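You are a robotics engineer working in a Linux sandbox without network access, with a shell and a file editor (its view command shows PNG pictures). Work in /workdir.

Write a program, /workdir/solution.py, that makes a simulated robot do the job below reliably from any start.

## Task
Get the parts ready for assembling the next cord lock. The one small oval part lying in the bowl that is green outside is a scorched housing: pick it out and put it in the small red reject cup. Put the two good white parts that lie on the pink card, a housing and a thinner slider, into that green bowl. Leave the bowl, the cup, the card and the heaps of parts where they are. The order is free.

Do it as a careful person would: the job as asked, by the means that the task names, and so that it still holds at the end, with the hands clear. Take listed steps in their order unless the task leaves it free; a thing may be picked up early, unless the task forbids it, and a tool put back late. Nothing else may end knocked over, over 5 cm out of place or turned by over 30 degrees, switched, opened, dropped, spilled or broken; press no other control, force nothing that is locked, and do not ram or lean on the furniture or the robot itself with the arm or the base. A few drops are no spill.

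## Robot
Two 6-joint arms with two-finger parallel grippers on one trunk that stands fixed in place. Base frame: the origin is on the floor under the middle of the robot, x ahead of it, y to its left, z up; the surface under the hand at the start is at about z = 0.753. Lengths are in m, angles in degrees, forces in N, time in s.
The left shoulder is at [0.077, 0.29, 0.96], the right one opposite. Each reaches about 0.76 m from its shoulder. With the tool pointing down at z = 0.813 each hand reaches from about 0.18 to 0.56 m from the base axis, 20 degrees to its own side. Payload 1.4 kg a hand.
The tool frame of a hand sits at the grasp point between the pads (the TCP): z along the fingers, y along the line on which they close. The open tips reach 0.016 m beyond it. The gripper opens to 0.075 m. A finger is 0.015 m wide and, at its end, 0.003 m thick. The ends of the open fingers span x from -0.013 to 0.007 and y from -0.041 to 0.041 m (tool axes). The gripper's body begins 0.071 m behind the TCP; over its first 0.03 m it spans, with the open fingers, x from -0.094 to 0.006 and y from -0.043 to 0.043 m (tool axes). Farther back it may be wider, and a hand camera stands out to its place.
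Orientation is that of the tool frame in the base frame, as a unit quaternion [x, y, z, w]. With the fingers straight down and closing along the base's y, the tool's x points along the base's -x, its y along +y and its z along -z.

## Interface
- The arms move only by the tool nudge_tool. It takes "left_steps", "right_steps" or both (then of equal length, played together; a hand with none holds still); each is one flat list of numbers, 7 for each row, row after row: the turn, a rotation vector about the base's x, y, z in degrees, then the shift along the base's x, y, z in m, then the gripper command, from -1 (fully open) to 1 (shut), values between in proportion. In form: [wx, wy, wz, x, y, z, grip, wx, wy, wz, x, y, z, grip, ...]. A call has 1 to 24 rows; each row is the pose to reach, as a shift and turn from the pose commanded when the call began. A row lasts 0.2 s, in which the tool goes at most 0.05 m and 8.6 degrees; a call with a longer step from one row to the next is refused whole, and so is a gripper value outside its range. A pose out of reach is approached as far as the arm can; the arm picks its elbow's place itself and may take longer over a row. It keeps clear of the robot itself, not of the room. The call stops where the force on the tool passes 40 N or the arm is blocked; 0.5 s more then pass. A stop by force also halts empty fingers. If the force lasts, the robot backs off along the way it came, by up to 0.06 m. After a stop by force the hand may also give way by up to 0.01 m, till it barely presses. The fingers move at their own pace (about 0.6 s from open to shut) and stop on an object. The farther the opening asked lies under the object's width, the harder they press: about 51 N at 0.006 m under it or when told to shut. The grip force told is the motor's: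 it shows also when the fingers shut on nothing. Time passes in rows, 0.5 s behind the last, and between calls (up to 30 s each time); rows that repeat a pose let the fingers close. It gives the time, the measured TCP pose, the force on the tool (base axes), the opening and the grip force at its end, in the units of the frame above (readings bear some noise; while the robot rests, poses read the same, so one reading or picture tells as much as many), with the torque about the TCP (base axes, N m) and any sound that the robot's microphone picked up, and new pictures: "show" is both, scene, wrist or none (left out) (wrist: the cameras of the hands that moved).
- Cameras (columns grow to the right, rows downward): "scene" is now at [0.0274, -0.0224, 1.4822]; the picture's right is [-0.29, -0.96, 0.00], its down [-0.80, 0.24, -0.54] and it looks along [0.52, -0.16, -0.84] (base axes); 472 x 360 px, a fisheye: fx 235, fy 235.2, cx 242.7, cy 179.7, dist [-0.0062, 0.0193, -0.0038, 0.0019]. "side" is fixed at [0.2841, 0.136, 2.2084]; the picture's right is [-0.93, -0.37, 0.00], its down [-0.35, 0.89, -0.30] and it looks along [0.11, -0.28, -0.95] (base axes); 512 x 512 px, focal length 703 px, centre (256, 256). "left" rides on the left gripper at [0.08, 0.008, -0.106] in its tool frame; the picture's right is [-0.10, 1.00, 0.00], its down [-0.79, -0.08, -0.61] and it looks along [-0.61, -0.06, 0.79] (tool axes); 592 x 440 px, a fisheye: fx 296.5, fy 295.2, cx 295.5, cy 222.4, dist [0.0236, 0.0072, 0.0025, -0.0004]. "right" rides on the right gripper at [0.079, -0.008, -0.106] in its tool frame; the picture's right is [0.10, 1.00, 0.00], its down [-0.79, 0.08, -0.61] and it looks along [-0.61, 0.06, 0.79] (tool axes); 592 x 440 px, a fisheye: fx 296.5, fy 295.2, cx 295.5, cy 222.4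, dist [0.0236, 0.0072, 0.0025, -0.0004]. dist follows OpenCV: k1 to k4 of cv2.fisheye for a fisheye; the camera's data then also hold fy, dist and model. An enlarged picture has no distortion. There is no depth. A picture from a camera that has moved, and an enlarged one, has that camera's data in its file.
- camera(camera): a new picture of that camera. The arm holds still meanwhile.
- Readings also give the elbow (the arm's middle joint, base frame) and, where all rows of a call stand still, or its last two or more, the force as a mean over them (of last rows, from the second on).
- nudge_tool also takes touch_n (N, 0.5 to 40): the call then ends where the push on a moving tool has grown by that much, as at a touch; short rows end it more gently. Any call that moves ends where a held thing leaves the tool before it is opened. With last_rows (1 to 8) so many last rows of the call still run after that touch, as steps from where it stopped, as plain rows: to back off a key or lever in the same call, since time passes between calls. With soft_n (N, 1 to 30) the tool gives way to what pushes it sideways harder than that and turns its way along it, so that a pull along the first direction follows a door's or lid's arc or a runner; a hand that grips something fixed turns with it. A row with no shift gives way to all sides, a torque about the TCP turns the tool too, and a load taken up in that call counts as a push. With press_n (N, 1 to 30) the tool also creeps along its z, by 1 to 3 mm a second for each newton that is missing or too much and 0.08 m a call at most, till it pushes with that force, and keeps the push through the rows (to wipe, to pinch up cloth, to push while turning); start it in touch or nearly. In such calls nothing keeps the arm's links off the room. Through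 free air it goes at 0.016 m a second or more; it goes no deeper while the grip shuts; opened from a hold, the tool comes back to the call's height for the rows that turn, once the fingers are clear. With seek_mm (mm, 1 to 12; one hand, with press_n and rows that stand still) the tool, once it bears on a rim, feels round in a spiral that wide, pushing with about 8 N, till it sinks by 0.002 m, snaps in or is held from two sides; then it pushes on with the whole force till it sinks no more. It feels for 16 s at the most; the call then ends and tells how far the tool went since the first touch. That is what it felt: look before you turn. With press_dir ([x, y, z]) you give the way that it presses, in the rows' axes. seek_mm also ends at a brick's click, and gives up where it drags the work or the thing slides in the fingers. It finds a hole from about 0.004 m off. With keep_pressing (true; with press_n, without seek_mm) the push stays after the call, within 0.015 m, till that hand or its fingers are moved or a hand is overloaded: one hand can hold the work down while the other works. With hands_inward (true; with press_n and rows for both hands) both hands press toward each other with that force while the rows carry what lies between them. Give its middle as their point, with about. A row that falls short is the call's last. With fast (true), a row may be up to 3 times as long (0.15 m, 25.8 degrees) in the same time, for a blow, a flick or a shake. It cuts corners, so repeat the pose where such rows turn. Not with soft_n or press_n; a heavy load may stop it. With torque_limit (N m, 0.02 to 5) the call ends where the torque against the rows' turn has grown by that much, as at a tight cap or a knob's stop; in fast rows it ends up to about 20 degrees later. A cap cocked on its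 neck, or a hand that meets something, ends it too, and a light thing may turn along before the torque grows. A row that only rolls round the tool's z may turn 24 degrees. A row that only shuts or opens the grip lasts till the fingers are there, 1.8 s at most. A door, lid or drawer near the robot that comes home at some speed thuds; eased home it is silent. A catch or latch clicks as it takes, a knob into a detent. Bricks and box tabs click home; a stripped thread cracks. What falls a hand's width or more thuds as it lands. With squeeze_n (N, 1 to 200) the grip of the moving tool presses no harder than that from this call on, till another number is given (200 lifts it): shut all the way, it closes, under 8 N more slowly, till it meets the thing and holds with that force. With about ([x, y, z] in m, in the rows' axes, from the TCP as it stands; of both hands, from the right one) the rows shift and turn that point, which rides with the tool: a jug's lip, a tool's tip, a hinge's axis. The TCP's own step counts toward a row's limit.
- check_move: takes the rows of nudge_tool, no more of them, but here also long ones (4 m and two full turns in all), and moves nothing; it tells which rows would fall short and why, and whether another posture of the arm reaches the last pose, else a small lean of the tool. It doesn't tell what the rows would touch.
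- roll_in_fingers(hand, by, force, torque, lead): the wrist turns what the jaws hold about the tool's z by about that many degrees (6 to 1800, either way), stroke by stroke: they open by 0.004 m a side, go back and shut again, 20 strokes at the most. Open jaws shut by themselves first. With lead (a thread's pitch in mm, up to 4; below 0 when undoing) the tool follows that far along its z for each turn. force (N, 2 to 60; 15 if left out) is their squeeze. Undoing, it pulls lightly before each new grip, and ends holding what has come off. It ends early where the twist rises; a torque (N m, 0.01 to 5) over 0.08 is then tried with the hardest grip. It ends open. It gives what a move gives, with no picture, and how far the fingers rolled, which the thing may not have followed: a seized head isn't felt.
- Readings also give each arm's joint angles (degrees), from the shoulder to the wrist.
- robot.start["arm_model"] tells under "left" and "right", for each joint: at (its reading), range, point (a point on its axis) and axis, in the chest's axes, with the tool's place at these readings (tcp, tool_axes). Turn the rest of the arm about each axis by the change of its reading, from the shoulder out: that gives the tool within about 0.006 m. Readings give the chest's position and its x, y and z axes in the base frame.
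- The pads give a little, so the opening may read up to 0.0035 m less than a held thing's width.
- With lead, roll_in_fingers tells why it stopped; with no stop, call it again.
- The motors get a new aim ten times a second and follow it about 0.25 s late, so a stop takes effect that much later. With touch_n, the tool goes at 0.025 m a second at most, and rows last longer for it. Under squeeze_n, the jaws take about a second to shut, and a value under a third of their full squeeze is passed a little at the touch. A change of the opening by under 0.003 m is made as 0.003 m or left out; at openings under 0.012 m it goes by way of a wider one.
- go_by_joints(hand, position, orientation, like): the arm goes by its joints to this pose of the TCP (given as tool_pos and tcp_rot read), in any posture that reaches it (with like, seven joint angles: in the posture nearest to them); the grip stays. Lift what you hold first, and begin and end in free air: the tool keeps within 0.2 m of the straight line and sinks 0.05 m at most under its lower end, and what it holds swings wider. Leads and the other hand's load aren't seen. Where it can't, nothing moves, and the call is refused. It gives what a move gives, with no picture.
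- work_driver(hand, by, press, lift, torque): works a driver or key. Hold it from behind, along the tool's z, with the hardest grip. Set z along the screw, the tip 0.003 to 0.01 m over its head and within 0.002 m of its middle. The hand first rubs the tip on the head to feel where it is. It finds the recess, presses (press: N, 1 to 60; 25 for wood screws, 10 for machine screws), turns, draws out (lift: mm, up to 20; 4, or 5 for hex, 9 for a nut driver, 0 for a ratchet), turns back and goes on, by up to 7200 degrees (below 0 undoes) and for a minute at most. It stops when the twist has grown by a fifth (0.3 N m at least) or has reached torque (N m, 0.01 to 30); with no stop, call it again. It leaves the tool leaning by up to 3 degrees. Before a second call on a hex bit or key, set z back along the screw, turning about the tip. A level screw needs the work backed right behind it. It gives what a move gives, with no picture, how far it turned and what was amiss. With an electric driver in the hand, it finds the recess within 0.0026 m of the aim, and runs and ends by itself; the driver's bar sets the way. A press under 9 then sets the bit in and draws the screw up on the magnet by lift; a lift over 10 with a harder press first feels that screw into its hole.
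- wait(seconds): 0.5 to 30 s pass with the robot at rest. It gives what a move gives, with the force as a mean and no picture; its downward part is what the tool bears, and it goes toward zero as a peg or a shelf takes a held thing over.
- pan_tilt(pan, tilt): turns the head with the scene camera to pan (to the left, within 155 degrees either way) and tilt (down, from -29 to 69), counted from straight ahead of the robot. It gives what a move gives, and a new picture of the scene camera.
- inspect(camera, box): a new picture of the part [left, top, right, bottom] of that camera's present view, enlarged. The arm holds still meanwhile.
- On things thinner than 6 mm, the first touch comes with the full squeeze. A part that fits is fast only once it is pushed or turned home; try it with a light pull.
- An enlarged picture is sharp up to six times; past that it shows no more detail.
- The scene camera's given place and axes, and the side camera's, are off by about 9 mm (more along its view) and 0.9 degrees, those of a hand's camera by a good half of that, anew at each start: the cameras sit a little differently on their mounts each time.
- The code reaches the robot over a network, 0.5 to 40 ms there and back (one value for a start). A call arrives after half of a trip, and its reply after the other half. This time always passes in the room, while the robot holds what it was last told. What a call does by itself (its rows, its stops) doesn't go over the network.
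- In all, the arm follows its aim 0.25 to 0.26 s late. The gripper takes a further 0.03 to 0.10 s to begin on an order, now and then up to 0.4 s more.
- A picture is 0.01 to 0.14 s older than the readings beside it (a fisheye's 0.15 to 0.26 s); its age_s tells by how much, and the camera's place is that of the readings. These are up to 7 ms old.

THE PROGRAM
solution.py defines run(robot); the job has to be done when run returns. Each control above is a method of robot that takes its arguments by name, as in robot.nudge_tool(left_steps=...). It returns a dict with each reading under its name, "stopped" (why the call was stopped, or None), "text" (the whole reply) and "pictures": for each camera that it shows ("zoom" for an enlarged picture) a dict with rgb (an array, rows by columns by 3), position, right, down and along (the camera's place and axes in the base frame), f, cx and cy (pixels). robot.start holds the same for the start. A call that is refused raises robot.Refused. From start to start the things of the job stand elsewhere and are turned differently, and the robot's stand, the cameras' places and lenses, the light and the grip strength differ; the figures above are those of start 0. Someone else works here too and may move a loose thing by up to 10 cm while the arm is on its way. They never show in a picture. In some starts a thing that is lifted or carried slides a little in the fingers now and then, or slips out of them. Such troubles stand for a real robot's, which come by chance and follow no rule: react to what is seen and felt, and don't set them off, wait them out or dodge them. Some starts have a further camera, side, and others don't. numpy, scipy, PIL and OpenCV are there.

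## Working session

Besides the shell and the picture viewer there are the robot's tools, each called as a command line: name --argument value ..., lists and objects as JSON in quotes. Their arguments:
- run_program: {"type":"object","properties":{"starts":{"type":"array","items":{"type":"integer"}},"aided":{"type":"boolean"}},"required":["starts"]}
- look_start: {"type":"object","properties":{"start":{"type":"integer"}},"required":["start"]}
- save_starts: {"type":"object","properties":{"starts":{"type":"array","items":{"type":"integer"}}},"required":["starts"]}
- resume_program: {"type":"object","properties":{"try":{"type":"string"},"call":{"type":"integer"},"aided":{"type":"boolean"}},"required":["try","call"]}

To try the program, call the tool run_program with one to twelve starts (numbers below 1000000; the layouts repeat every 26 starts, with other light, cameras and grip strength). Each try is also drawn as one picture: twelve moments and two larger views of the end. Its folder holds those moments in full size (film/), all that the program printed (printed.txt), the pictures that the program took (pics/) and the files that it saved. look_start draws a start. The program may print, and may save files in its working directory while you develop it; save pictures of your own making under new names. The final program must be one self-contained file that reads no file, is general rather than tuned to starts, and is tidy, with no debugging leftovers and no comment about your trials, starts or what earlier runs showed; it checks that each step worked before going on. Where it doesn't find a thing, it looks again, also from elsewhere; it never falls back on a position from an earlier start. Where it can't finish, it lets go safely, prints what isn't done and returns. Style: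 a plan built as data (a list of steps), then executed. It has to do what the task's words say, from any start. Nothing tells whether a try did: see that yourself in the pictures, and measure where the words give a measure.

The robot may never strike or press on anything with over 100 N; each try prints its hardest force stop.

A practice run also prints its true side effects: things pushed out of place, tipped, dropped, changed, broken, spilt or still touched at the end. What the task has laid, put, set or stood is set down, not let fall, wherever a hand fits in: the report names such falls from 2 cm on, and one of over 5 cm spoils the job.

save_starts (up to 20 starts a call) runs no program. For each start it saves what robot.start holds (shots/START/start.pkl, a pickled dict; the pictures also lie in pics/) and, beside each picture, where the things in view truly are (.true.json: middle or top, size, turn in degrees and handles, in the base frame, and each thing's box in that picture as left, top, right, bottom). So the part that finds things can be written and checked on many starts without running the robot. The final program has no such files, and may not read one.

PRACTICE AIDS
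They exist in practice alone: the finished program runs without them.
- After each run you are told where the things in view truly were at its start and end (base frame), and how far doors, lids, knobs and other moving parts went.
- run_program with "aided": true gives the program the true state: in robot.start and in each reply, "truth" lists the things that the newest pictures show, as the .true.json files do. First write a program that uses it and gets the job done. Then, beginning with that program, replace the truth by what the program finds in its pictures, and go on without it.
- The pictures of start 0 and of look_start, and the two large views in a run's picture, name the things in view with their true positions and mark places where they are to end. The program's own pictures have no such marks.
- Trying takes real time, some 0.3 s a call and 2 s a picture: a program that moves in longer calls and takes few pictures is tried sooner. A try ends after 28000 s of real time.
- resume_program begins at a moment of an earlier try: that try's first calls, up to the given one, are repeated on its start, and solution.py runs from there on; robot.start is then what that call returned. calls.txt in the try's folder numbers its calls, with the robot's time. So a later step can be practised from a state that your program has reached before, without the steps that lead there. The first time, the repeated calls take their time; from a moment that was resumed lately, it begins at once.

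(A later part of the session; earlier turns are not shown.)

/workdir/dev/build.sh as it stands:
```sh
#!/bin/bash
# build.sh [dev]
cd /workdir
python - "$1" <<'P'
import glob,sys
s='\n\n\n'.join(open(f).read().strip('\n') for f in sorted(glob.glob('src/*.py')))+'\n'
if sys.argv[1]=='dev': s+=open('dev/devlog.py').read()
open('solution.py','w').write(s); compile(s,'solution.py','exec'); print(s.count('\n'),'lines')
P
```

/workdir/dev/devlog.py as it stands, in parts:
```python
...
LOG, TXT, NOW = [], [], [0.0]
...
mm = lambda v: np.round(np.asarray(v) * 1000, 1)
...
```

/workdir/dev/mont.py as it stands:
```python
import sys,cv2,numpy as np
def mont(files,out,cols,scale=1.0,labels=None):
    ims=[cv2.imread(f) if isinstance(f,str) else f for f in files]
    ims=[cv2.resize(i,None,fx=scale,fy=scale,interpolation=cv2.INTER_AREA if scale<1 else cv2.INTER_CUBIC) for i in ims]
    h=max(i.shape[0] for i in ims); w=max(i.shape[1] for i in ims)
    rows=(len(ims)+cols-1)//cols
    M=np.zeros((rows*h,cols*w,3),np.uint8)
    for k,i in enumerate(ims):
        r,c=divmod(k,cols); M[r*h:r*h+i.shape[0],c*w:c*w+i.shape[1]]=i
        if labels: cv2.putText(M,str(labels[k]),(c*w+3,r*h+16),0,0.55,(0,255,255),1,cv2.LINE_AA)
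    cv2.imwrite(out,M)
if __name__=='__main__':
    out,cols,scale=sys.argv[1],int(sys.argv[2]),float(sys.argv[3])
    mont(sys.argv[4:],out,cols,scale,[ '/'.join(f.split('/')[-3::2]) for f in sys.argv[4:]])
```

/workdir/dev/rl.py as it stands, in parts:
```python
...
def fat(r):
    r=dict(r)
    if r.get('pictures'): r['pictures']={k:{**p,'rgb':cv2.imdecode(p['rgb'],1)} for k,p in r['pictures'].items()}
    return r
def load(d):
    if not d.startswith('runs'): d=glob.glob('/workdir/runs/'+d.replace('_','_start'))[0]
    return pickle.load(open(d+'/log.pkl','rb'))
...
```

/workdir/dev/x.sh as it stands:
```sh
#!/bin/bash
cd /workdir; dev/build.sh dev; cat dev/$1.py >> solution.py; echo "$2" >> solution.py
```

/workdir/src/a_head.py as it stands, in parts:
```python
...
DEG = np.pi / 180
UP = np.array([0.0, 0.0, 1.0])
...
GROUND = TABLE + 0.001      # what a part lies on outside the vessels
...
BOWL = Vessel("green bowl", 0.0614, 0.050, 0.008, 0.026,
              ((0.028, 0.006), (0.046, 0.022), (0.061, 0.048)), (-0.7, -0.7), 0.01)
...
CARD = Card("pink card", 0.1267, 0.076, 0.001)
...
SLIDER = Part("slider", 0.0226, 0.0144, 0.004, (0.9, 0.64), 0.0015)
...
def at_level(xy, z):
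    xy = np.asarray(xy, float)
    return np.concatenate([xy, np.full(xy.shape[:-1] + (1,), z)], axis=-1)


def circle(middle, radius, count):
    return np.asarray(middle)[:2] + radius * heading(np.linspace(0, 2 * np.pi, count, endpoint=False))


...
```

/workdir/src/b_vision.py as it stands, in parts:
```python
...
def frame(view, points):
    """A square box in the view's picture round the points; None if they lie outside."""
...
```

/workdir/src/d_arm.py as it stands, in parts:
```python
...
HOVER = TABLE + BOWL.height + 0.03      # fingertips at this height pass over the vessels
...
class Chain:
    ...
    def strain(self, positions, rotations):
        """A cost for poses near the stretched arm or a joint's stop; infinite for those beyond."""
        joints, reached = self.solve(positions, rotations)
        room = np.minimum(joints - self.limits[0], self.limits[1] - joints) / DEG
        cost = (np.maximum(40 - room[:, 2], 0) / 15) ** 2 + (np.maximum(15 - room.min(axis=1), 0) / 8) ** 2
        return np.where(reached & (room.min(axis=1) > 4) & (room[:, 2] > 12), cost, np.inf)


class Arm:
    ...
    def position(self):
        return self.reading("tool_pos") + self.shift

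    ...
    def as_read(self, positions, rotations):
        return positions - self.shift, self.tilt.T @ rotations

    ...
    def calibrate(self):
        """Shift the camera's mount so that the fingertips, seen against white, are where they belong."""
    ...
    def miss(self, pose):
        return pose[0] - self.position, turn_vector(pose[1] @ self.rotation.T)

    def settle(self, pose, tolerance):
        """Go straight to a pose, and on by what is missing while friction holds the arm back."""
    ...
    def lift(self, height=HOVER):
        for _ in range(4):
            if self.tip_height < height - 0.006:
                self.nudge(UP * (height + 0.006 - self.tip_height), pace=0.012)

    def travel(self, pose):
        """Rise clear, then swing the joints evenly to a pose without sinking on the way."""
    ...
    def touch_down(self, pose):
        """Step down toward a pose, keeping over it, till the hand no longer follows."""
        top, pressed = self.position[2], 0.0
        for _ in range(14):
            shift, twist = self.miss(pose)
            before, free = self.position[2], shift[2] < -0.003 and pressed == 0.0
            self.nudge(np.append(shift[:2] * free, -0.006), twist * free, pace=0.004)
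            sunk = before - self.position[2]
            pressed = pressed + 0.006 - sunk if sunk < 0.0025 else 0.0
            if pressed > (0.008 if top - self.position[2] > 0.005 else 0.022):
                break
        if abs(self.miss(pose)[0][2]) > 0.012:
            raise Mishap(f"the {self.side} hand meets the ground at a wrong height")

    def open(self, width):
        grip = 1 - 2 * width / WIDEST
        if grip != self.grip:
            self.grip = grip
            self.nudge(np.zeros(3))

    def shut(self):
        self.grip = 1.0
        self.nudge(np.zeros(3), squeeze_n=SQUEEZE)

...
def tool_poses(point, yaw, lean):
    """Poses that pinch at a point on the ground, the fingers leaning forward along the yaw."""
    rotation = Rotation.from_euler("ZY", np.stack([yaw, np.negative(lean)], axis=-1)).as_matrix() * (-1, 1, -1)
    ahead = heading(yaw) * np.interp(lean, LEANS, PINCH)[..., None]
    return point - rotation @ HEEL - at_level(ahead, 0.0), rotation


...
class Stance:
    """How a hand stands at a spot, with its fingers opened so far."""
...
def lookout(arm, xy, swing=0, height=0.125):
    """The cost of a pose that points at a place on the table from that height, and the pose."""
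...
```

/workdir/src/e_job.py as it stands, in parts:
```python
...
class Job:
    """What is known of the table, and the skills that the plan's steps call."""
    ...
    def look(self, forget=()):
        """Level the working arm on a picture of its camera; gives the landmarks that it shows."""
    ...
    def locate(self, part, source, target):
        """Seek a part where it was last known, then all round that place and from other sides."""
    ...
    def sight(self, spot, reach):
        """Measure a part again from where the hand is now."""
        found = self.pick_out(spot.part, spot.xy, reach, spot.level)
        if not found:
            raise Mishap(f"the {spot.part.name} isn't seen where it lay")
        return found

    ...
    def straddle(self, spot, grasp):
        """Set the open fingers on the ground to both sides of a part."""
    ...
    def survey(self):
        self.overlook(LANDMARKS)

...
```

run_program --starts '[4,13]' --aided true

```text
start 4: the program ran to its end; ended at 334 s after 217 calls; force stops 0; side effects: none; picture: runs/009_start4/film.png
truly, at the start (base frame, m): scorched cord lock housing middle [0.38, 0.05, 0.761], turned 90.0 degrees; reject cup middle [0.33, -0.107, 0.768], turned -3.0 degrees; cord lock housing middle [0.48, -0.06, 0.754], turned 90.0 degrees; weighing bowl middle [0.38, 0.05, 0.775], turned 90.0 degrees; cord lock slider middle [0.481, -0.1, 0.753], turned 90.0 degrees; cord lock housing middle [0.72, -0.613, 0.768], turned 10.0 degrees; cord lock housing middle [0.695, -0.606, 0.766], turned -152.0 degrees; cord lock housing middle [0.709, -0.588, 0.769], turned 123.0 degrees; cord lock housing middle [0.733, -0.588, 0.767], turned 174.0 degrees; cord lock housing middle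 [0.692, -0.579, 0.765], turned 139.0 degrees; cord lock housing middle [0.662, -0.606, 0.759], turned -32.0 degrees; cord lock housing middle [0.714, -0.565, 0.77], turned 23.0 degrees; cord lock housing middle [0.702, -0.536, 0.757], turned -139.0 degrees; cord lock housing middle [0.692, -0.557, 0.76], turned 6.0 degrees; cord lock housing middle [0.675, -0.614, 0.768], turned 114.0 degrees; cord lock housing middle [0.709, -0.532, 0.763], turned -93.0 degrees
truly, at the end (base frame, m): scorched cord lock housing middle [0.38, 0.05, 0.761], turned 90.0 degrees; reject cup middle [0.33, -0.107, 0.768], turned -3.0 degrees; cord lock housing middle [0.461, -0.075, 0.76], turned 179.0 degrees; weighing bowl middle [0.38, 0.05, 0.775], turned 90.0 degrees; cord lock slider middle [0.484, -0.09, 0.753], turned 83.0 degrees; cord lock housing middle [0.681, -0.571, 0.753], turned 145.0 degrees; cord lock housing middle [0.72, -0.613, 0.768], turned 10.0 degrees; cord lock housing middle [0.695, -0.606, 0.766], turned -152.0 degrees; cord lock housing middle [0.709, -0.588, 0.769], turned 123.0 degrees; cord lock housing middle [0.733, -0.588, 0.767], turned 174.0 degrees; cord lock housing middle [0.692, -0.579, 0.765], turned 139.0 degrees; cord lock housing middle [0.662, -0.606, 0.759], turned -32.0 degrees; cord lock housing middle [0.681, -0.626, 0.766], turned -59.0 degrees; cord lock housing middle [0.714, -0.565, 0.77], turned 23.0 degrees; cord lock housing middle [0.702, -0.536, 0.757], turned -139.0 degrees; cord lock housing middle [0.692, -0.557, 0.76], turned 6.0 degrees
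lean 10 q0 sq 20 un 0 yaw 91 miss [-1.4  0.7] mount [ 2.4 -2.2 -6.7] | op 13.5 F 15 #40 dz 2 t1 | #43 dz 1 t2 | op 13.5 #45 dz 1 t2 | op 13.5 #48 dz 1 t1
lean 10 q0 sq 6 un 0 yaw 94 miss [-0.  -1.2] mount [ 2.  -2.1 -6. ] | op 0.0 F 32 #72 dz 1 t1
lean 10 q0 sq 200 un 0 yaw 92 miss [-1.2  0.6] mount [ 1.9 -2.1 -5.8] | op 0.0 F 41 #89 dz 0 t0
lean 0 q0 sq 20 un 0 yaw 90 miss [-2.2  0.3] mount [ 2.  -2.1 -5.9] | op 13.7 F 16 #107 dz 2 t0 | #110 dz 0 t2 | op 13.7 #112 dz 0 t2 | op 13.7 #115 dz 0 t1
lean 0 q0 sq 6 un 0 yaw 80 miss [0.4 1. ] mount [ 2.3 -2.2 -6.5] | op 14.1 F 7 #137 dz 2 t0 | #140 dz 1 t2 | op 14.1 #142 dz 1 t2 | op 13.9 #145 dz 1 t1
(25, 0, 20) the right hand meets the ground at a wrong height
lean 0 q1 sq 20 un 0 yaw 355 miss [-1.7 -0. ] mount [  4.8  -2.6 -10.7] | op 21.9 F 16 #204 dz 6 t0 | #207 dz 4 t2 | op 21.9 #209 dz 4 t2 | op 21.9 #212 dz 5 t2 | LOST
robot s 334, calls 218, real s 525

start 13: the program ran to its end; ended at 185 s after 129 calls; force stops 0; side effects: none; picture: runs/009_start13/film.png
truly, at the start (base frame, m): scorched cord lock housing middle [0.38, 0.1, 0.761], turned 90.0 degrees; reject cup middle [0.295, -0.07, 0.768], turned 55.0 degrees; cord lock housing middle [0.48, -0.01, 0.754], turned 90.0 degrees; weighing bowl middle [0.38, 0.1, 0.775], turned 90.0 degrees; cord lock slider middle [0.481, -0.05, 0.753], turned 90.0 degrees; cord lock housing middle [0.72, -0.563, 0.768], turned 10.0 degrees; cord lock housing middle [0.695, -0.556, 0.766], turned -152.0 degrees; cord lock housing middle [0.709, -0.538, 0.769], turned 123.0 degrees; cord lock housing middle [0.733, -0.538, 0.767], turned 174.0 degrees; cord lock housing middle [0.692, -0.529, 0.765], turned 139.0 degrees; cord lock housing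 middle [0.662, -0.556, 0.759], turned -32.0 degrees; cord lock housing middle [0.681, -0.576, 0.766], turned -59.0 degrees; cord lock housing middle [0.714, -0.515, 0.77], turned 23.0 degrees; cord lock housing middle [0.702, -0.486, 0.757], turned -139.0 degrees; cord lock housing middle [0.692, -0.507, 0.76], turned 6.0 degrees; cord lock housing middle [0.675, -0.564, 0.768], turned 114.0 degrees
truly, at the end (base frame, m): scorched cord lock housing middle [0.38, 0.1, 0.761], turned 90.0 degrees; reject cup middle [0.295, -0.07, 0.768], turned 55.0 degrees; cord lock housing middle [0.468, -0.013, 0.754], turned 89.0 degrees; weighing bowl middle [0.38, 0.1, 0.775], turned 90.0 degrees; cord lock slider middle [0.508, -0.011, 0.753], turned 129.0 degrees; cord lock housing middle [0.72, -0.563, 0.768], turned 10.0 degrees; cord lock housing middle [0.695, -0.556, 0.766], turned -152.0 degrees; cord lock housing middle [0.709, -0.538, 0.769], turned 123.0 degrees; cord lock housing middle [0.733, -0.538, 0.767], turned 174.0 degrees; cord lock housing middle [0.692, -0.529, 0.765], turned 139.0 degrees; cord lock housing middle [0.662, -0.556, 0.759], turned -32.0 degrees; cord lock housing middle [0.681, -0.576, 0.766], turned -59.0 degrees; cord lock housing middle [0.714, -0.515, 0.77], turned 23.0 degrees; cord lock housing middle [0.702, -0.486, 0.757], turned -139.0 degrees; cord lock housing middle [0.692, -0.507, 0.76], turned 6.0 degrees; cord lock housing middle [0.675, -0.564, 0.768], turned 114.0 degrees
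lean 10 q0 sq 20 un 0 yaw 92 miss [-2.3  0.5] mount [-5.   0.  10.6] | op 13.5 F 18 #30 dz 2 t1 | #33 dz 1 t2 | op 13.5 #35 dz 1 t2 | op 13.5 #38 dz 1 t1
lean 10 q0 sq 6 un 0 yaw 94 miss [-1.7  0.5] mount [-5.5  0.1 11.4] | op 13.9 F 6 #62 dz 2 t2 | LOST
lean 10 q0 sq 200 un 0 yaw 94 miss [-0.6 -2.8] mount [-5.7  0.1 11.7] | LOST
lean 0 q0 sq 20 un 0 yaw 280 miss [-0.5 -1.8] mount [-5.5  0.1 11.4] | op 0.0 F 3 #97 dz 2 t0
no stance 0 0
lean 25 q0 sq 20 un 0 yaw 58 miss [ 2.9 -1.9] mount [-4.4 -0.1  9.5] | op 0.0 F 1 #126 dz 0 t0
no stance 0 1
robot s 185, calls 130, real s 269
```

```bash
cd /workdir/dev; python - <<'P'
from rl import *
ims=[];lab=[]
for r,idx in (('009_4',(38,40,43,70,72,89)),('009_13',(60,62,97))):
    L=load(r)
    for i in idx:
        im=list(fat(L[i][2])['pictures'].values())[0]['rgb'][...,::-1].copy()
        ims.append(np.clip(im*1.5,0,255).astype(np.uint8)); lab.append(f'{r} {i}')
mont(ims,'/workdir/dev/m1.png',3,0.75,lab)
P
cd ..; awk '$1>=60 && $1<=90' runs/009_start4/notes.txt | cut -c1-150
```

```text
 60  91.9 look right tilt [-3.1  1.4] shift [-0.4  2.7 -4.5] bowl[376.5  57.4]  cup[ 331.1 -100.6] card[480.8 -90.1]
 61  91.9 parts [481.5 -90.3] 0.05 | good hou@[479.2 -49.5] 92 - 1.45 | slider@[482.7 -91.7] 92 - 1.17
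 62  94.9    nudge [ -0.1  -2.  -62.1] got [  2.8   0.2 -50.3] tw [-0.2  0.   0.3] tip z 32.3 F [ 0.6 -0.6  1.4] op 34.6
 63  96.0    nudge [ -2.9  -2.2 -11.8] got [ -3.5  -2.7 -12.8] tw [-0.5  1.2 -0.1] tip z 20.0 F [-2.7 -1.   1.3] op 34.6
 64  96.0 track slider@[483.1 -94.1] 94 - 1.01
 65  97.6    nudge [ 1.1 -1.9 -6. ] got [ 1.  -0.9 -4.5] tw [-0.   0.1 -0.3] tip z 15.4 F [0.2 0.6 1.5] op 34.6
 66  99.0    nudge [ 0.1 -1.  -6. ] got [ 0.4 -0.9 -6.1] tw [-0.1  0.2 -0.3] tip z 9.4 F [0.2 0.3 1.3] op 34.6
 67 100.3    nudge [-0.3 -0.1 -6. ] got [-0.5 -0.7 -6.3] tw [ 0.   0.1 -0.1] tip z 3.1 F [-0.6 -0.2  2.3] op 34.6
 68 101.7    nudge [ 0.  0. -6.] got [-0.7  0.2 -2.2] tw [0. 0. 0.] tip z 0.9 F [-2.4 -0.6  3.2] op 34.4
 69 103.0    nudge [ 0.  0. -6.] got [ 0.   0.  -0.5] tw [ 0. -0.  0.] tip z 0.4 F [-3.  -1.1  5.6] op 34.4
 69 103.0 TOUCH miss [0.9 0.4 0.6] [ 0.1 -0.   0. ]
 69 103.0 feel [ 2.  -2.1 -6. ]
 70 103.0 track slider@[483.6 -95. ] 95 - 0.97
 70 103.0 STRADDLE [-0.  -1.2]
 71 106.1    nudge [0. 0. 0.] got [ 2.5 -0.1  0.8] tw [0. 0. 0.] tip z 1.8 F [-2.3 -0.3  5.2] op 0.0
 71 106.1 SHUT 0.0 31.7
 73 107.5    nudge [0. 0. 0.] got [ 2.5  0.  -0.8] tw [0. 0. 0.] tip z 0.7 F [-2.6 -0.9  5. ] op 34.0
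 74 110.1    nudge [ 0.   0.  85.3] got [-8.4 -4.7 59.7] tw [0. 0. 0.] tip z 60.2 F [-0.2  0.5 -2.8] op 34.0
 75 111.6    nudge [ 0.   0.  25.8] got [ 1.6  0.3 26.7] tw [0. 0. 0.] tip z 87.0 F [-0.5  0.7 -1.2] op 34.0
 76 112.8    nudge [ 2.1  7.8 -7.4] got [ 3.3  6.1 -4.2] tw [ 1.1 -1.3 -1.3] tip z 83.2 F [ 5.9  1.  -1.2] op 34.0
 76 112.8   travel right [482.8 -93.9 846.8] miss [-1.2  1.7 -3.2] [ 26.3  46.3   0.   67.3  59.5  78.7 -64.9]
 77 112.8 look right tilt [-3.3  1.3] shift [-0.3  2.2 -3.7]  cup[ 331.1 -100.2] card[480.6 -89.5]
 78 112.8 parts [482.7 -91.7] 0.05 | good hou@[479. -49.] 92 - 1.47 | slider@[487.1 -85.7] 90 - 1.13
 79 116.0    nudge [  3.2   7.7 -62.4] got [  4.8  11.6 -49.3] tw [0.1 0.2 0.2] tip z 33.6 F [-1.5 -1.4  1.6] op 34.0
 80 117.1    nudge [ -1.6  -3.9 -13.1] got [ -4.7  -4.2 -17.7] tw [-0.6  1.4  0.1] tip z 16.3 F [-3.6 -2.1  0. ] op 34.0
 81 117.1 track slider@[487.7 -87.1] 91 - 1.09
 82 118.6    nudge [ 3.6 -1.1 -6. ] got [ 4.9  0.5 -4.1] tw [ 0.3 -0.6 -0.2] tip z 12.3 F [-3.  -1.3  1.6] op 34.0
 83 120.0    nudge [-1.3 -1.6 -6. ] got [ 0.  -0.4 -5.5] tw [-0.2 -0.1 -0. ] tip z 6.7 F [ 0.6 -0.6  1.1] op 34.0
 84 121.3    nudge [-1.3 -1.2 -6. ] got [-0.3 -1.7 -4.8] tw [-0.3  0.3 -0. ] tip z 1.9 F [0.9 0.5 2.2] op 34.0
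 85 122.7    nudge [-0.  0. -6.] got [ 0.1  0.1 -0.4] tw [-0.  0. -0.] tip z 1.5 F [2.1 1.7 3.6] op 33.8
 86 124.0    nudge [-0.  0. -6.] got [-0.2  0.  -0.6] tw [-0.  0. -0.] tip z 0.9 F [-0.4 -0.1  6.5] op 33.8
 86 124.0 TOUCH miss [-0.9  0.4 -0. ] [-0.3  0.4 -0. ]
 86 124.0 feel [ 1.9 -2.1 -5.8]
 87 124.0 track slider@[488.  -88.8] 93 - 0.97
 87 124.0 STRADDLE [-1.2  0.6]
 88 125.7    nudge [0. 0. 0.] got [4.7 0.6 1.7] tw [0. 0. 0.] tip z 2.8 F [-1.9  0.   5.2] op 0.0
 88 125.7 SHUT 0.0 40.9
 90 127.3    nudge [0. 0. 0.] got [9.1 1.6 1.1] tw [0. 0. 0.] tip z 2.7 F [3.2 1.6 6.1] op 33.8
```

View /workdir/dev/m1.png

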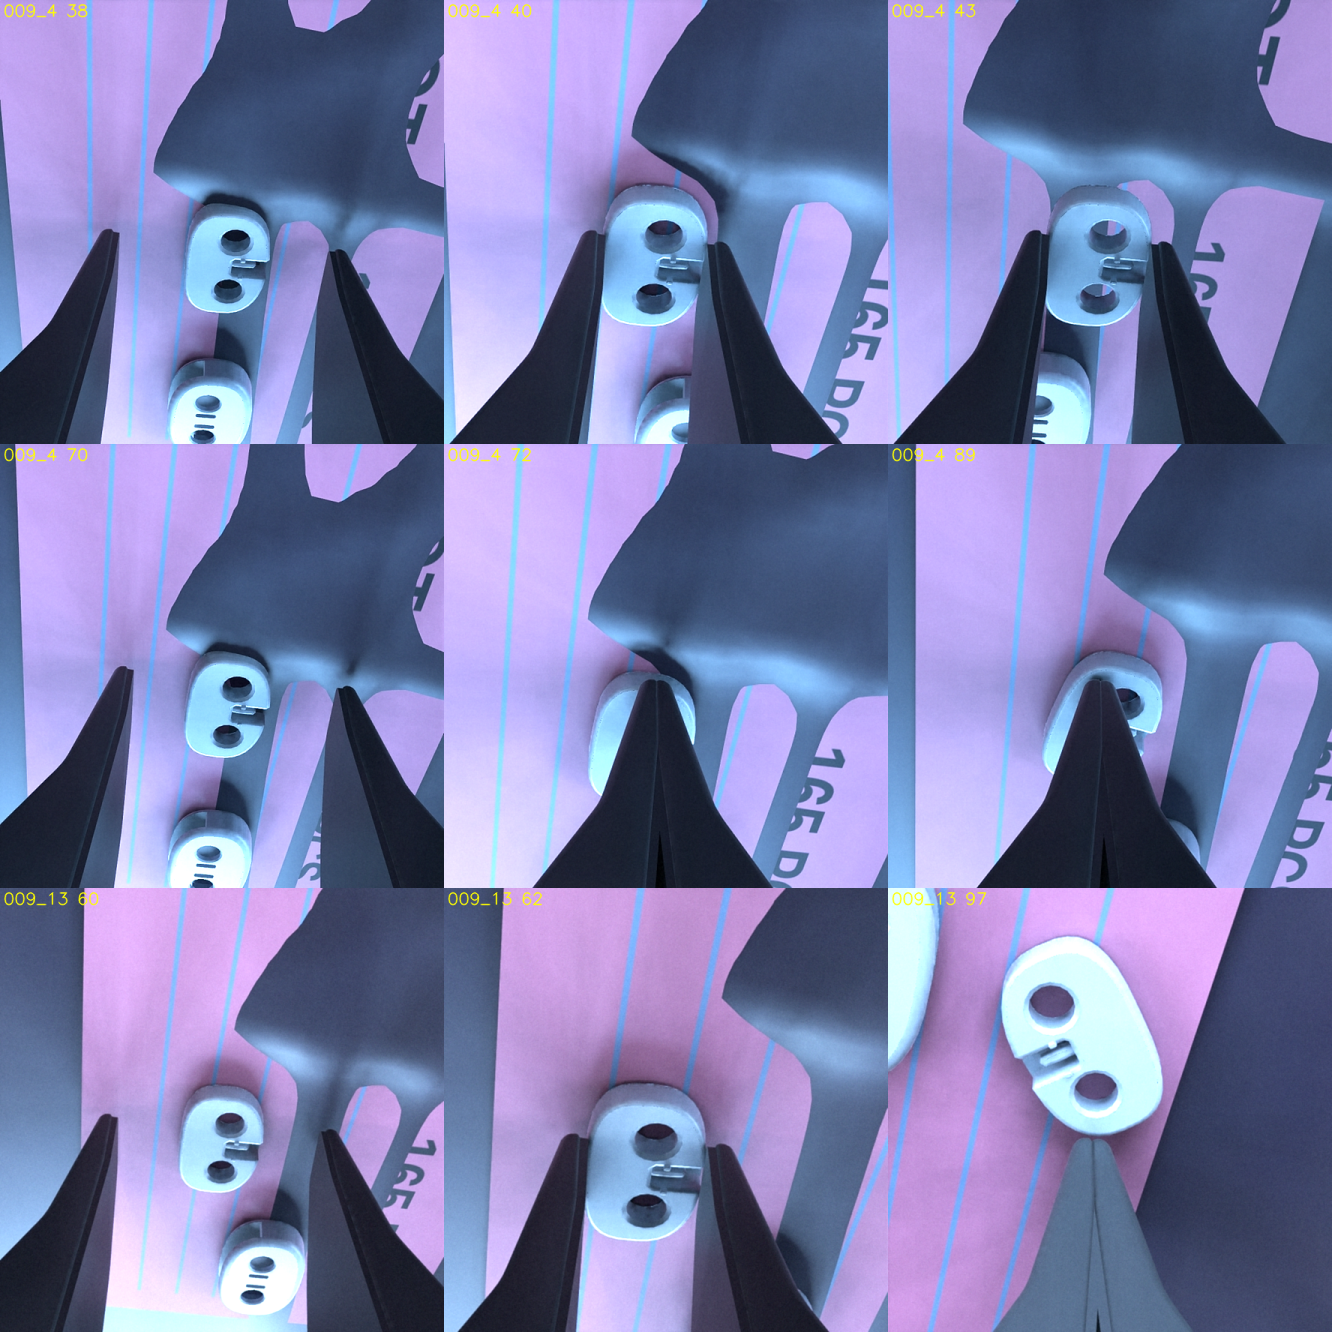

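```bash
cd /workdir; cat > dev/x_side.py <<'P'

def side(job, xy):
    left = job.arms[1]
    box = frame(left.eye, (at_level(circle(xy, 0.02, 8), GROUND + 0.01) - left.position) @ left.rotation)
    job.robot.inspect(camera='left', box=box); return len(LOG) - 1
def _run(robot):
    job = Job(robot); job.survey(); job.calibrate(); spot = job.locate(SLIDER, CARD, BOWL)
    arm, left = job.arms
    xy = spot.xy + (0.025, 0.17)
    left.travel(lookout(left, xy - (0.05, 0))[1]); job.arm = left; job.look(); job.arm = arm
    for lean, yaw in product((35, 25, 15), (-90, -75, -60)):
        pose = tool_poses(at_level(xy, GROUND + 0.015), yaw * DEG, lean * DEG)
        if np.isfinite(left.chain.strain(*left.as_read(pose[0][None], pose[1][None]))[0]): break
    print('left', lean, yaw)
    left.travel((pose[0] + 0.07 * UP, pose[1])); left.settle(pose, 0.005)
    for lean, yaw in ((0, 90), (30, 0), (0, 0)):
        g = Stance(arm, yaw * DEG, lean * DEG, 0.034, np.zeros(2), 0)
        if not np.isfinite(arm.chain.strain(*arm.as_read(*(p[None] for p in g.pose(spot.xy, spot.level))))[0]): print('unreach', lean, yaw); continue
        arm.open(g.opening); arm.travel(g.pose(spot.xy, HOVER)); job.look(); spot = job.sight(spot, 0.05)
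        spot = job.straddle(spot, g)
        a = side(job, spot.xy)
        try: arm.shut()
        except Mishap: pass
        b = side(job, spot.xy)
        print(lean, yaw, a, b, mm(arm.opening), mm(arm.mount))
        arm.open(g.opening); arm.lift()
P
dev/x.sh x_side ""
```

```text
1403 lines
```

run_program --starts '[4]' --aided true

```text
start 4: the program ran to its end; ended at 46 s after 33 calls; force stops 0; side effects: none; picture: runs/010_start4/film.png
truly, at the start (base frame, m): scorched cord lock housing middle [0.38, 0.05, 0.761], turned 90.0 degrees; reject cup middle [0.33, -0.107, 0.768], turned -3.0 degrees; cord lock housing middle [0.48, -0.06, 0.754], turned 90.0 degrees; weighing bowl middle [0.38, 0.05, 0.775], turned 90.0 degrees; cord lock slider middle [0.481, -0.1, 0.753], turned 90.0 degrees; cord lock housing middle [0.72, -0.613, 0.768], turned 10.0 degrees; cord lock housing middle [0.695, -0.606, 0.766], turned -152.0 degrees; cord lock housing middle [0.709, -0.588, 0.769], turned 123.0 degrees; cord lock housing middle [0.733, -0.588, 0.767], turned 174.0 degrees; cord lock housing middle [0.692, -0.579, 0.765], turned 139.0 degrees; cord lock housing middle [0.662, -0.606, 0.759], turned -32.0 degrees; cord lock housing middle [0.714, -0.565, 0.77], turned 23.0 degrees; cord lock housing middle [0.702, -0.536, 0.757], turned -139.0 degrees; cord lock housing middle [0.692, -0.557, 0.76], turned 6.0 degrees; cord lock housing middle [0.675, -0.614, 0.768], turned 114.0 degrees; cord lock housing middle [0.709, -0.532, 0.763], turned -93.0 degrees
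truly, at the end (base frame, m): scorched cord lock housing middle [0.38, 0.05, 0.761], turned 90.0 degrees; reject cup middle [0.33, -0.107, 0.768], turned -3.0 degrees; cord lock housing middle [0.48, -0.06, 0.754], turned 90.0 degrees; weighing bowl middle [0.38, 0.05, 0.775], turned 90.0 degrees; cord lock slider middle [0.481, -0.1, 0.753], turned 90.0 degrees; cord lock housing middle [0.72, -0.613, 0.768], turned 10.0 degrees; cord lock housing middle [0.695, -0.606, 0.766], turned -152.0 degrees; cord lock housing middle [0.709, -0.588, 0.769], turned 123.0 degrees; cord lock housing middle [0.733, -0.588, 0.767], turned 174.0 degrees; cord lock housing middle [0.692, -0.579, 0.765], turned 139.0 degrees; cord lock housing middle [0.662, -0.606, 0.759], turned -32.0 degrees; cord lock housing middle [0.714, -0.565, 0.77], turned 23.0 degrees; cord lock housing middle [0.692, -0.557, 0.76], turned 6.0 degrees; cord lock housing middle [0.675, -0.614, 0.768], turned 114.0 degrees; cord lock housing middle [0.709, -0.532, 0.763], turned -93.0 degrees; cord lock housing middle [0.724, -0.548, 0.776], turned 134.0 degrees
left 35 -90
Traceback (most recent call last):
  File "solution.py", line 1398, in run
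    _run(Proxy(robot))
    ~~~~^^^^^^^^^^^^^^
  File "solution.py", line 1424, in _run
    a = side(job, spot.xy)
  File "solution.py", line 1408, in side
    job.robot.inspect(camera='left', box=box); return len(LOG) - 1
    ~~~~~~~~~~~~~~~~~^^^^^^^^^^^^^^^^^^^^^^^^
  File "solution.py", line 1356, in call
    r = getattr(s.r, name)(**k)
Refused: box must be a list of 4 entries

robot s 46, calls 33, real s 51
```

```bash
cd /workdir; sed -i 's/(at_level(circle(xy, 0.02, 8), GROUND + 0.01) - left.position)/(box_points((-.02,-.02,-.01),(.02,.02,.03)) + at_level(xy, GROUND) - left.position)/' dev/x_side.py; dev/x.sh x_side ""
```

```text
1403 lines
```

run_program --starts '[4]' --aided true

```text
start 4: the program ran to its end; ended at 53 s after 37 calls; force stops 0; side effects: none; picture: runs/011_start4/film.png
truly, at the start (base frame, m): scorched cord lock housing middle [0.38, 0.05, 0.761], turned 90.0 degrees; reject cup middle [0.33, -0.107, 0.768], turned -3.0 degrees; cord lock housing middle [0.48, -0.06, 0.754], turned 90.0 degrees; weighing bowl middle [0.38, 0.05, 0.775], turned 90.0 degrees; cord lock slider middle [0.481, -0.1, 0.753], turned 90.0 degrees; cord lock housing middle [0.72, -0.613, 0.768], turned 10.0 degrees; cord lock housing middle [0.695, -0.606, 0.766], turned -152.0 degrees; cord lock housing middle [0.709, -0.588, 0.769], turned 123.0 degrees; cord lock housing middle [0.733, -0.588, 0.767], turned 174.0 degrees; cord lock housing middle [0.692, -0.579, 0.765], turned 139.0 degrees; cord lock housing middle [0.662, -0.606, 0.759], turned -32.0 degrees; cord lock housing middle [0.714, -0.565, 0.77], turned 23.0 degrees; cord lock housing middle [0.702, -0.536, 0.757], turned -139.0 degrees; cord lock housing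 middle [0.692, -0.557, 0.76], turned 6.0 degrees; cord lock housing middle [0.675, -0.614, 0.768], turned 114.0 degrees; cord lock housing middle [0.709, -0.532, 0.763], turned -93.0 degrees
truly, at the end (base frame, m): scorched cord lock housing middle [0.38, 0.05, 0.761], turned 90.0 degrees; reject cup middle [0.33, -0.107, 0.768], turned -3.0 degrees; cord lock housing middle [0.48, -0.06, 0.754], turned 90.0 degrees; weighing bowl middle [0.38, 0.05, 0.775], turned 90.0 degrees; cord lock slider middle [0.481, -0.1, 0.753], turned 90.0 degrees; cord lock housing middle [0.72, -0.613, 0.768], turned 10.0 degrees; cord lock housing middle [0.695, -0.606, 0.766], turned -152.0 degrees; cord lock housing middle [0.709, -0.588, 0.769], turned 123.0 degrees; cord lock housing middle [0.733, -0.588, 0.767], turned 174.0 degrees; cord lock housing middle [0.692, -0.579, 0.765], turned 139.0 degrees; cord lock housing middle [0.662, -0.606, 0.759], turned -32.0 degrees; cord lock housing middle [0.714, -0.565, 0.77], turned 23.0 degrees; cord lock housing middle [0.692, -0.557, 0.76], turned 6.0 degrees; cord lock housing middle [0.675, -0.614, 0.768], turned 114.0 degrees; cord lock housing middle [0.709, -0.532, 0.763], turned -93.0 degrees; cord lock housing middle [0.724, -0.548, 0.776], turned 134.0 degrees
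left 35 -90
Traceback (most recent call last):
  File "solution.py", line 1398, in run
    _run(Proxy(robot))
    ~~~~^^^^^^^^^^^^^^
  File "solution.py", line 1423, in _run
    spot = job.straddle(spot, g)
  File "solution.py", line 1368, in g
    out = f(self, *a, **k)
  File "solution.py", line 1186, in straddle
    arm.touch_down(grasp.pose(aim, spot.level))
    ~~~~~~~~~~~~~~^^^^^^^^^^^^^^^^^^^^^^^^^^^^^
  File "solution.py", line 1368, in g
    out = f(self, *a, **k)
  File "solution.py", line 813, in touch_down
    raise Mishap(f"the {self.side} hand meets the ground at a wrong height")
<run_path>.Mishap: the right hand meets the ground at a wrong height

robot s 53, calls 38, real s 59
```

```bash
cd /workdir; awk '$1>=20' runs/011_start4/notes.txt | cut -c1-150 | head -30; cd dev; python - <<'P'
from rl import *
L=load('011_4')
ims=[];lab=[]
for i in range(len(L)-1,10,-1):
    if L[i][0] in('inspect','camera') and len(ims)<3:
        ims.append(list(fat(L[i][2])['pictures'].values())[0]['rgb'][...,::-1].copy()); lab.append(i)
mont(ims,'/workdir/dev/m1.png',3,0.75,lab)
P
```

```text
 21  34.5    nudge [ -4.1  -0.8 -14.5] got [ -4.5  -1.3 -15.2] tw [-1.7  0.4  0.5] tip z 79.3 F [-1.9 -1.8  1.1] op 32.5
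 21  34.5   travel right [483.1 -93.5 846. ] miss [0.4 0.5 0.7] [ 29.9  52.4   0.   58.9  66.   87.8 -60.4]
 22  34.5 look right tilt [-3.3  0.9] shift [0.  0.  1.2]  cup[ 330.3 -100.5] card[480.1 -90.5]
 23  34.5 parts [483.1 -93.5] 0.05 | good hou@[478.7 -50.1] 92 - 1.49 | slider@[480.5 -90. ] 93 - 1.25
 24  37.7    nudge [ -2.2   4.  -60.2] got [ -1.4   4.1 -61.1] tw [ 0.1  0.4 -0.4] tip z 20.0 F [-0.3 -0.4  1.7] op 32.5
 25  37.7 track slider@[480.1 -88.8] 94 - 1.18
 26  39.2    nudge [-1.2  1.1 -6. ] got [-2.7 -0.6 -8.9] tw [ 0.   0.3 -0.6] tip z 11.0 F [-4.7 -3.6  1. ] op 32.5
 27  40.5    nudge [ 1.5  1.7 -6. ] got [ 1.1  1.1 -4.7] tw [ 0.5 -0.5  0.4] tip z 6.3 F [-4.  -2.7  0.1] op 32.5
 28  41.9    nudge [ 0.4  0.6 -6. ] got [ 2.2  1.8 -1.5] tw [ 0.3 -0.3  0.2] tip z 4.9 F [4.8 1.9 3.6] op 32.5
 29  43.2    nudge [-0. -0. -6.] got [-0.1  0.1 -0.4] tw [-0.  0.  0.] tip z 4.4 F [ 0.9 -0.6  4.8] op 32.5
 29  43.2 TOUCH miss [-1.7 -1.3 -3.6] [0.  0.3 0.1]
 29  43.2 feel [ 2.1 -2.4 -6.7]
 30  43.2 track slider@[480.3 -88.5] 94 - 1.01
 31  44.9    nudge [ 0.  0. 26.] got [-3.8 -2.5  2.7] tw [0. 0. 0.] tip z 3.6 F [ 4.4  1.4 -2.4] op 32.5
 32  46.3    nudge [ 0.   0.  23.4] got [-0.3 -0.4 23.2] tw [0. 0. 0.] tip z 26.8 F [ 0.1 -0.8 -1.6] op 32.5
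 33  47.6    nudge [ 1.7 -1.  -6. ] got [ 2.1  0.6 -2.6] tw [ 0.6 -0.6  0.1] tip z 24.4 F [ 5.6  2.8 -1.1] op 32.5
 34  49.0    nudge [-0.4 -1.6 -6. ] got [ 0.2 -0.7 -3.8] tw [-0.1 -0.  -0.1] tip z 20.6 F [ 2.7  2.8 -0.2] op 32.5
 35  50.3    nudge [-0.6 -0.9 -6. ] got [-0.7 -0.3 -5.2] tw [-0.2  0.1 -0.1] tip z 15.3 F [ 4.2  2.6 -0.6] op 32.5
 36  51.7    nudge [ 0.1 -0.6 -6. ] got [ 0.2  0.2 -0.4] tw [-0.3  0.3 -0.1] tip z 14.9 F [-2.9 -1.6  0.9] op 32.5
 37  53.0    nudge [-0. -0. -6.] got [ 2.3  1.5 -1.4] tw [-0.  0. -0.] tip z 13.2 F [-0.2  0.6  1.5] op 32.5
 37  53.0 !! touch_down the right hand meets the ground at a wrong height
Traceback (most recent call last):
  File "solution.py", line 1398, in run
    _run(Proxy(robot))
    ~~~~^^^^^^^^^^^^^^
  File "solution.py", line 1423, in _run
    spot = job.straddle(spot, g)
  File "solution.py", line 1368, in g
    out = f(self, *a, **k)
  File "solution.py", line 1186, in straddle
```

View /workdir/dev/m1.png

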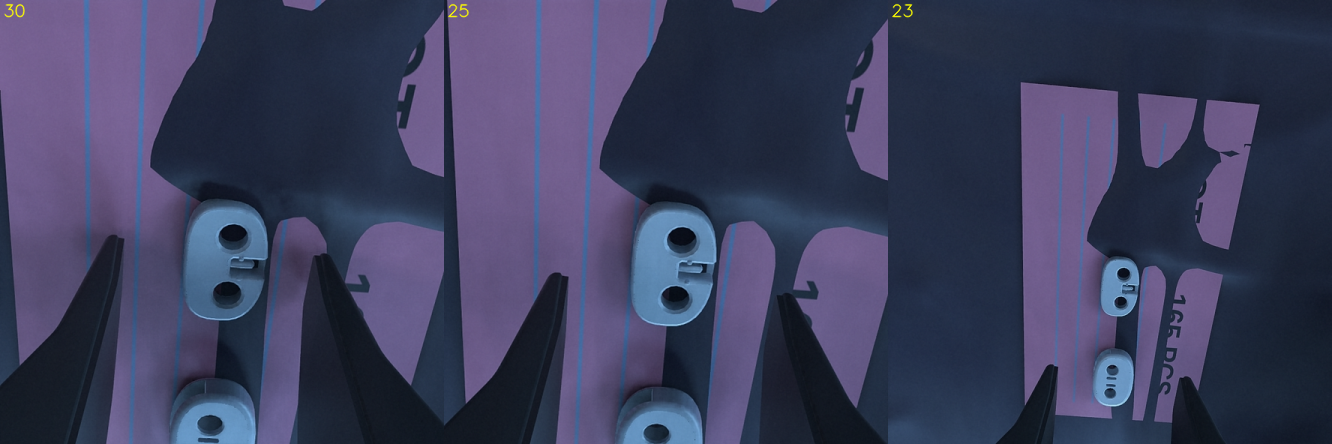

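```bash
cd /workdir; python - <<'P'
def sub(f,a,b):
    s=open(f).read(); assert s.count(a)==1,(f,a); open(f,'w').write(s.replace(a,b))
f='src/d_arm.py'
sub(f,'''        top, pressed = self.position[2], 0.0
        for _ in range(14):''','''        pressed = 0.0
        for _ in range(18):''')
sub(f,'''            pressed = pressed + 0.006 - sunk if sunk < 0.0025 else 0.0
            if pressed > (0.008 if top - self.position[2] > 0.005 else 0.022):
''','''            pressed = pressed + 0.006 - sunk if sunk < 0.0025 else 0.0
            if pressed > (0.013 if self.miss(pose)[0][2] > -0.006 else 0.026):
''')
P
dev/x.sh x_side ""
```

```text
1403 lines
```

run_program --starts '[4]' --aided true

```text
start 4: the program ran to its end; ended at 115 s after 86 calls; force stops 0; side effects: none; picture: runs/012_start4/film.png
truly, at the start (base frame, m): scorched cord lock housing middle [0.38, 0.05, 0.761], turned 90.0 degrees; reject cup middle [0.33, -0.107, 0.768], turned -3.0 degrees; cord lock housing middle [0.48, -0.06, 0.754], turned 90.0 degrees; weighing bowl middle [0.38, 0.05, 0.775], turned 90.0 degrees; cord lock slider middle [0.481, -0.1, 0.753], turned 90.0 degrees; cord lock housing middle [0.72, -0.613, 0.768], turned 10.0 degrees; cord lock housing middle [0.695, -0.606, 0.766], turned -152.0 degrees; cord lock housing middle [0.709, -0.588, 0.769], turned 123.0 degrees; cord lock housing middle [0.733, -0.588, 0.767], turned 174.0 degrees; cord lock housing middle [0.692, -0.579, 0.765], turned 139.0 degrees; cord lock housing middle [0.662, -0.606, 0.759], turned -32.0 degrees; cord lock housing middle [0.714, -0.565, 0.77], turned 23.0 degrees; cord lock housing middle [0.702, -0.536, 0.757], turned -139.0 degrees; cord lock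 housing middle [0.692, -0.557, 0.76], turned 6.0 degrees; cord lock housing middle [0.675, -0.614, 0.768], turned 114.0 degrees; cord lock housing middle [0.709, -0.532, 0.763], turned -93.0 degrees
truly, at the end (base frame, m): scorched cord lock housing middle [0.38, 0.05, 0.761], turned 90.0 degrees; reject cup middle [0.33, -0.107, 0.768], turned -3.0 degrees; cord lock housing middle [0.48, -0.06, 0.754], turned 90.0 degrees; weighing bowl middle [0.38, 0.05, 0.775], turned 90.0 degrees; cord lock slider middle [0.496, -0.099, 0.753], turned 89.0 degrees; cord lock housing middle [0.681, -0.571, 0.753], turned 145.0 degrees; cord lock housing middle [0.72, -0.613, 0.768], turned 10.0 degrees; cord lock housing middle [0.695, -0.606, 0.766], turned -152.0 degrees; cord lock housing middle [0.709, -0.588, 0.769], turned 123.0 degrees; cord lock housing middle [0.733, -0.588, 0.767], turned 174.0 degrees; cord lock housing middle [0.692, -0.579, 0.765], turned 139.0 degrees; cord lock housing middle [0.662, -0.606, 0.759], turned -32.0 degrees; cord lock housing middle [0.681, -0.626, 0.766], turned -59.0 degrees; cord lock housing middle [0.714, -0.565, 0.77], turned 23.0 degrees; cord lock housing middle [0.702, -0.536, 0.757], turned -139.0 degrees; cord lock housing middle [0.692, -0.557, 0.76], turned 6.0 degrees
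left 35 -90
0 90 32 34 13.5 [ 1.8 -2.5 -6.2]
30 0 63 65 0.0 [ 0.7 -2.3 -4.2]
0 0 81 83 21.9 [ 2.1 -2.5 -6.7]
robot s 115, calls 87, real s 143
```

```bash
cd /workdir/dev; python - <<'P'
from rl import *
L=load('012_4')
ims=[];lab=[]
for i in (32,34,63,65,81,83):
    im=list(fat(L[i][2])['pictures'].values())[0]['rgb'][...,::-1].astype(float)
    im=(255*(im/im.max())**0.55).astype(np.uint8)
    ims.append(cv2.resize(im[170:470,60:530],None,fx=1.5,fy=1.5,interpolation=cv2.INTER_CUBIC)); lab.append(i)
mont(ims,'/workdir/dev/m1.png',2,1.0,lab)
P
```

```text
(no output)
```

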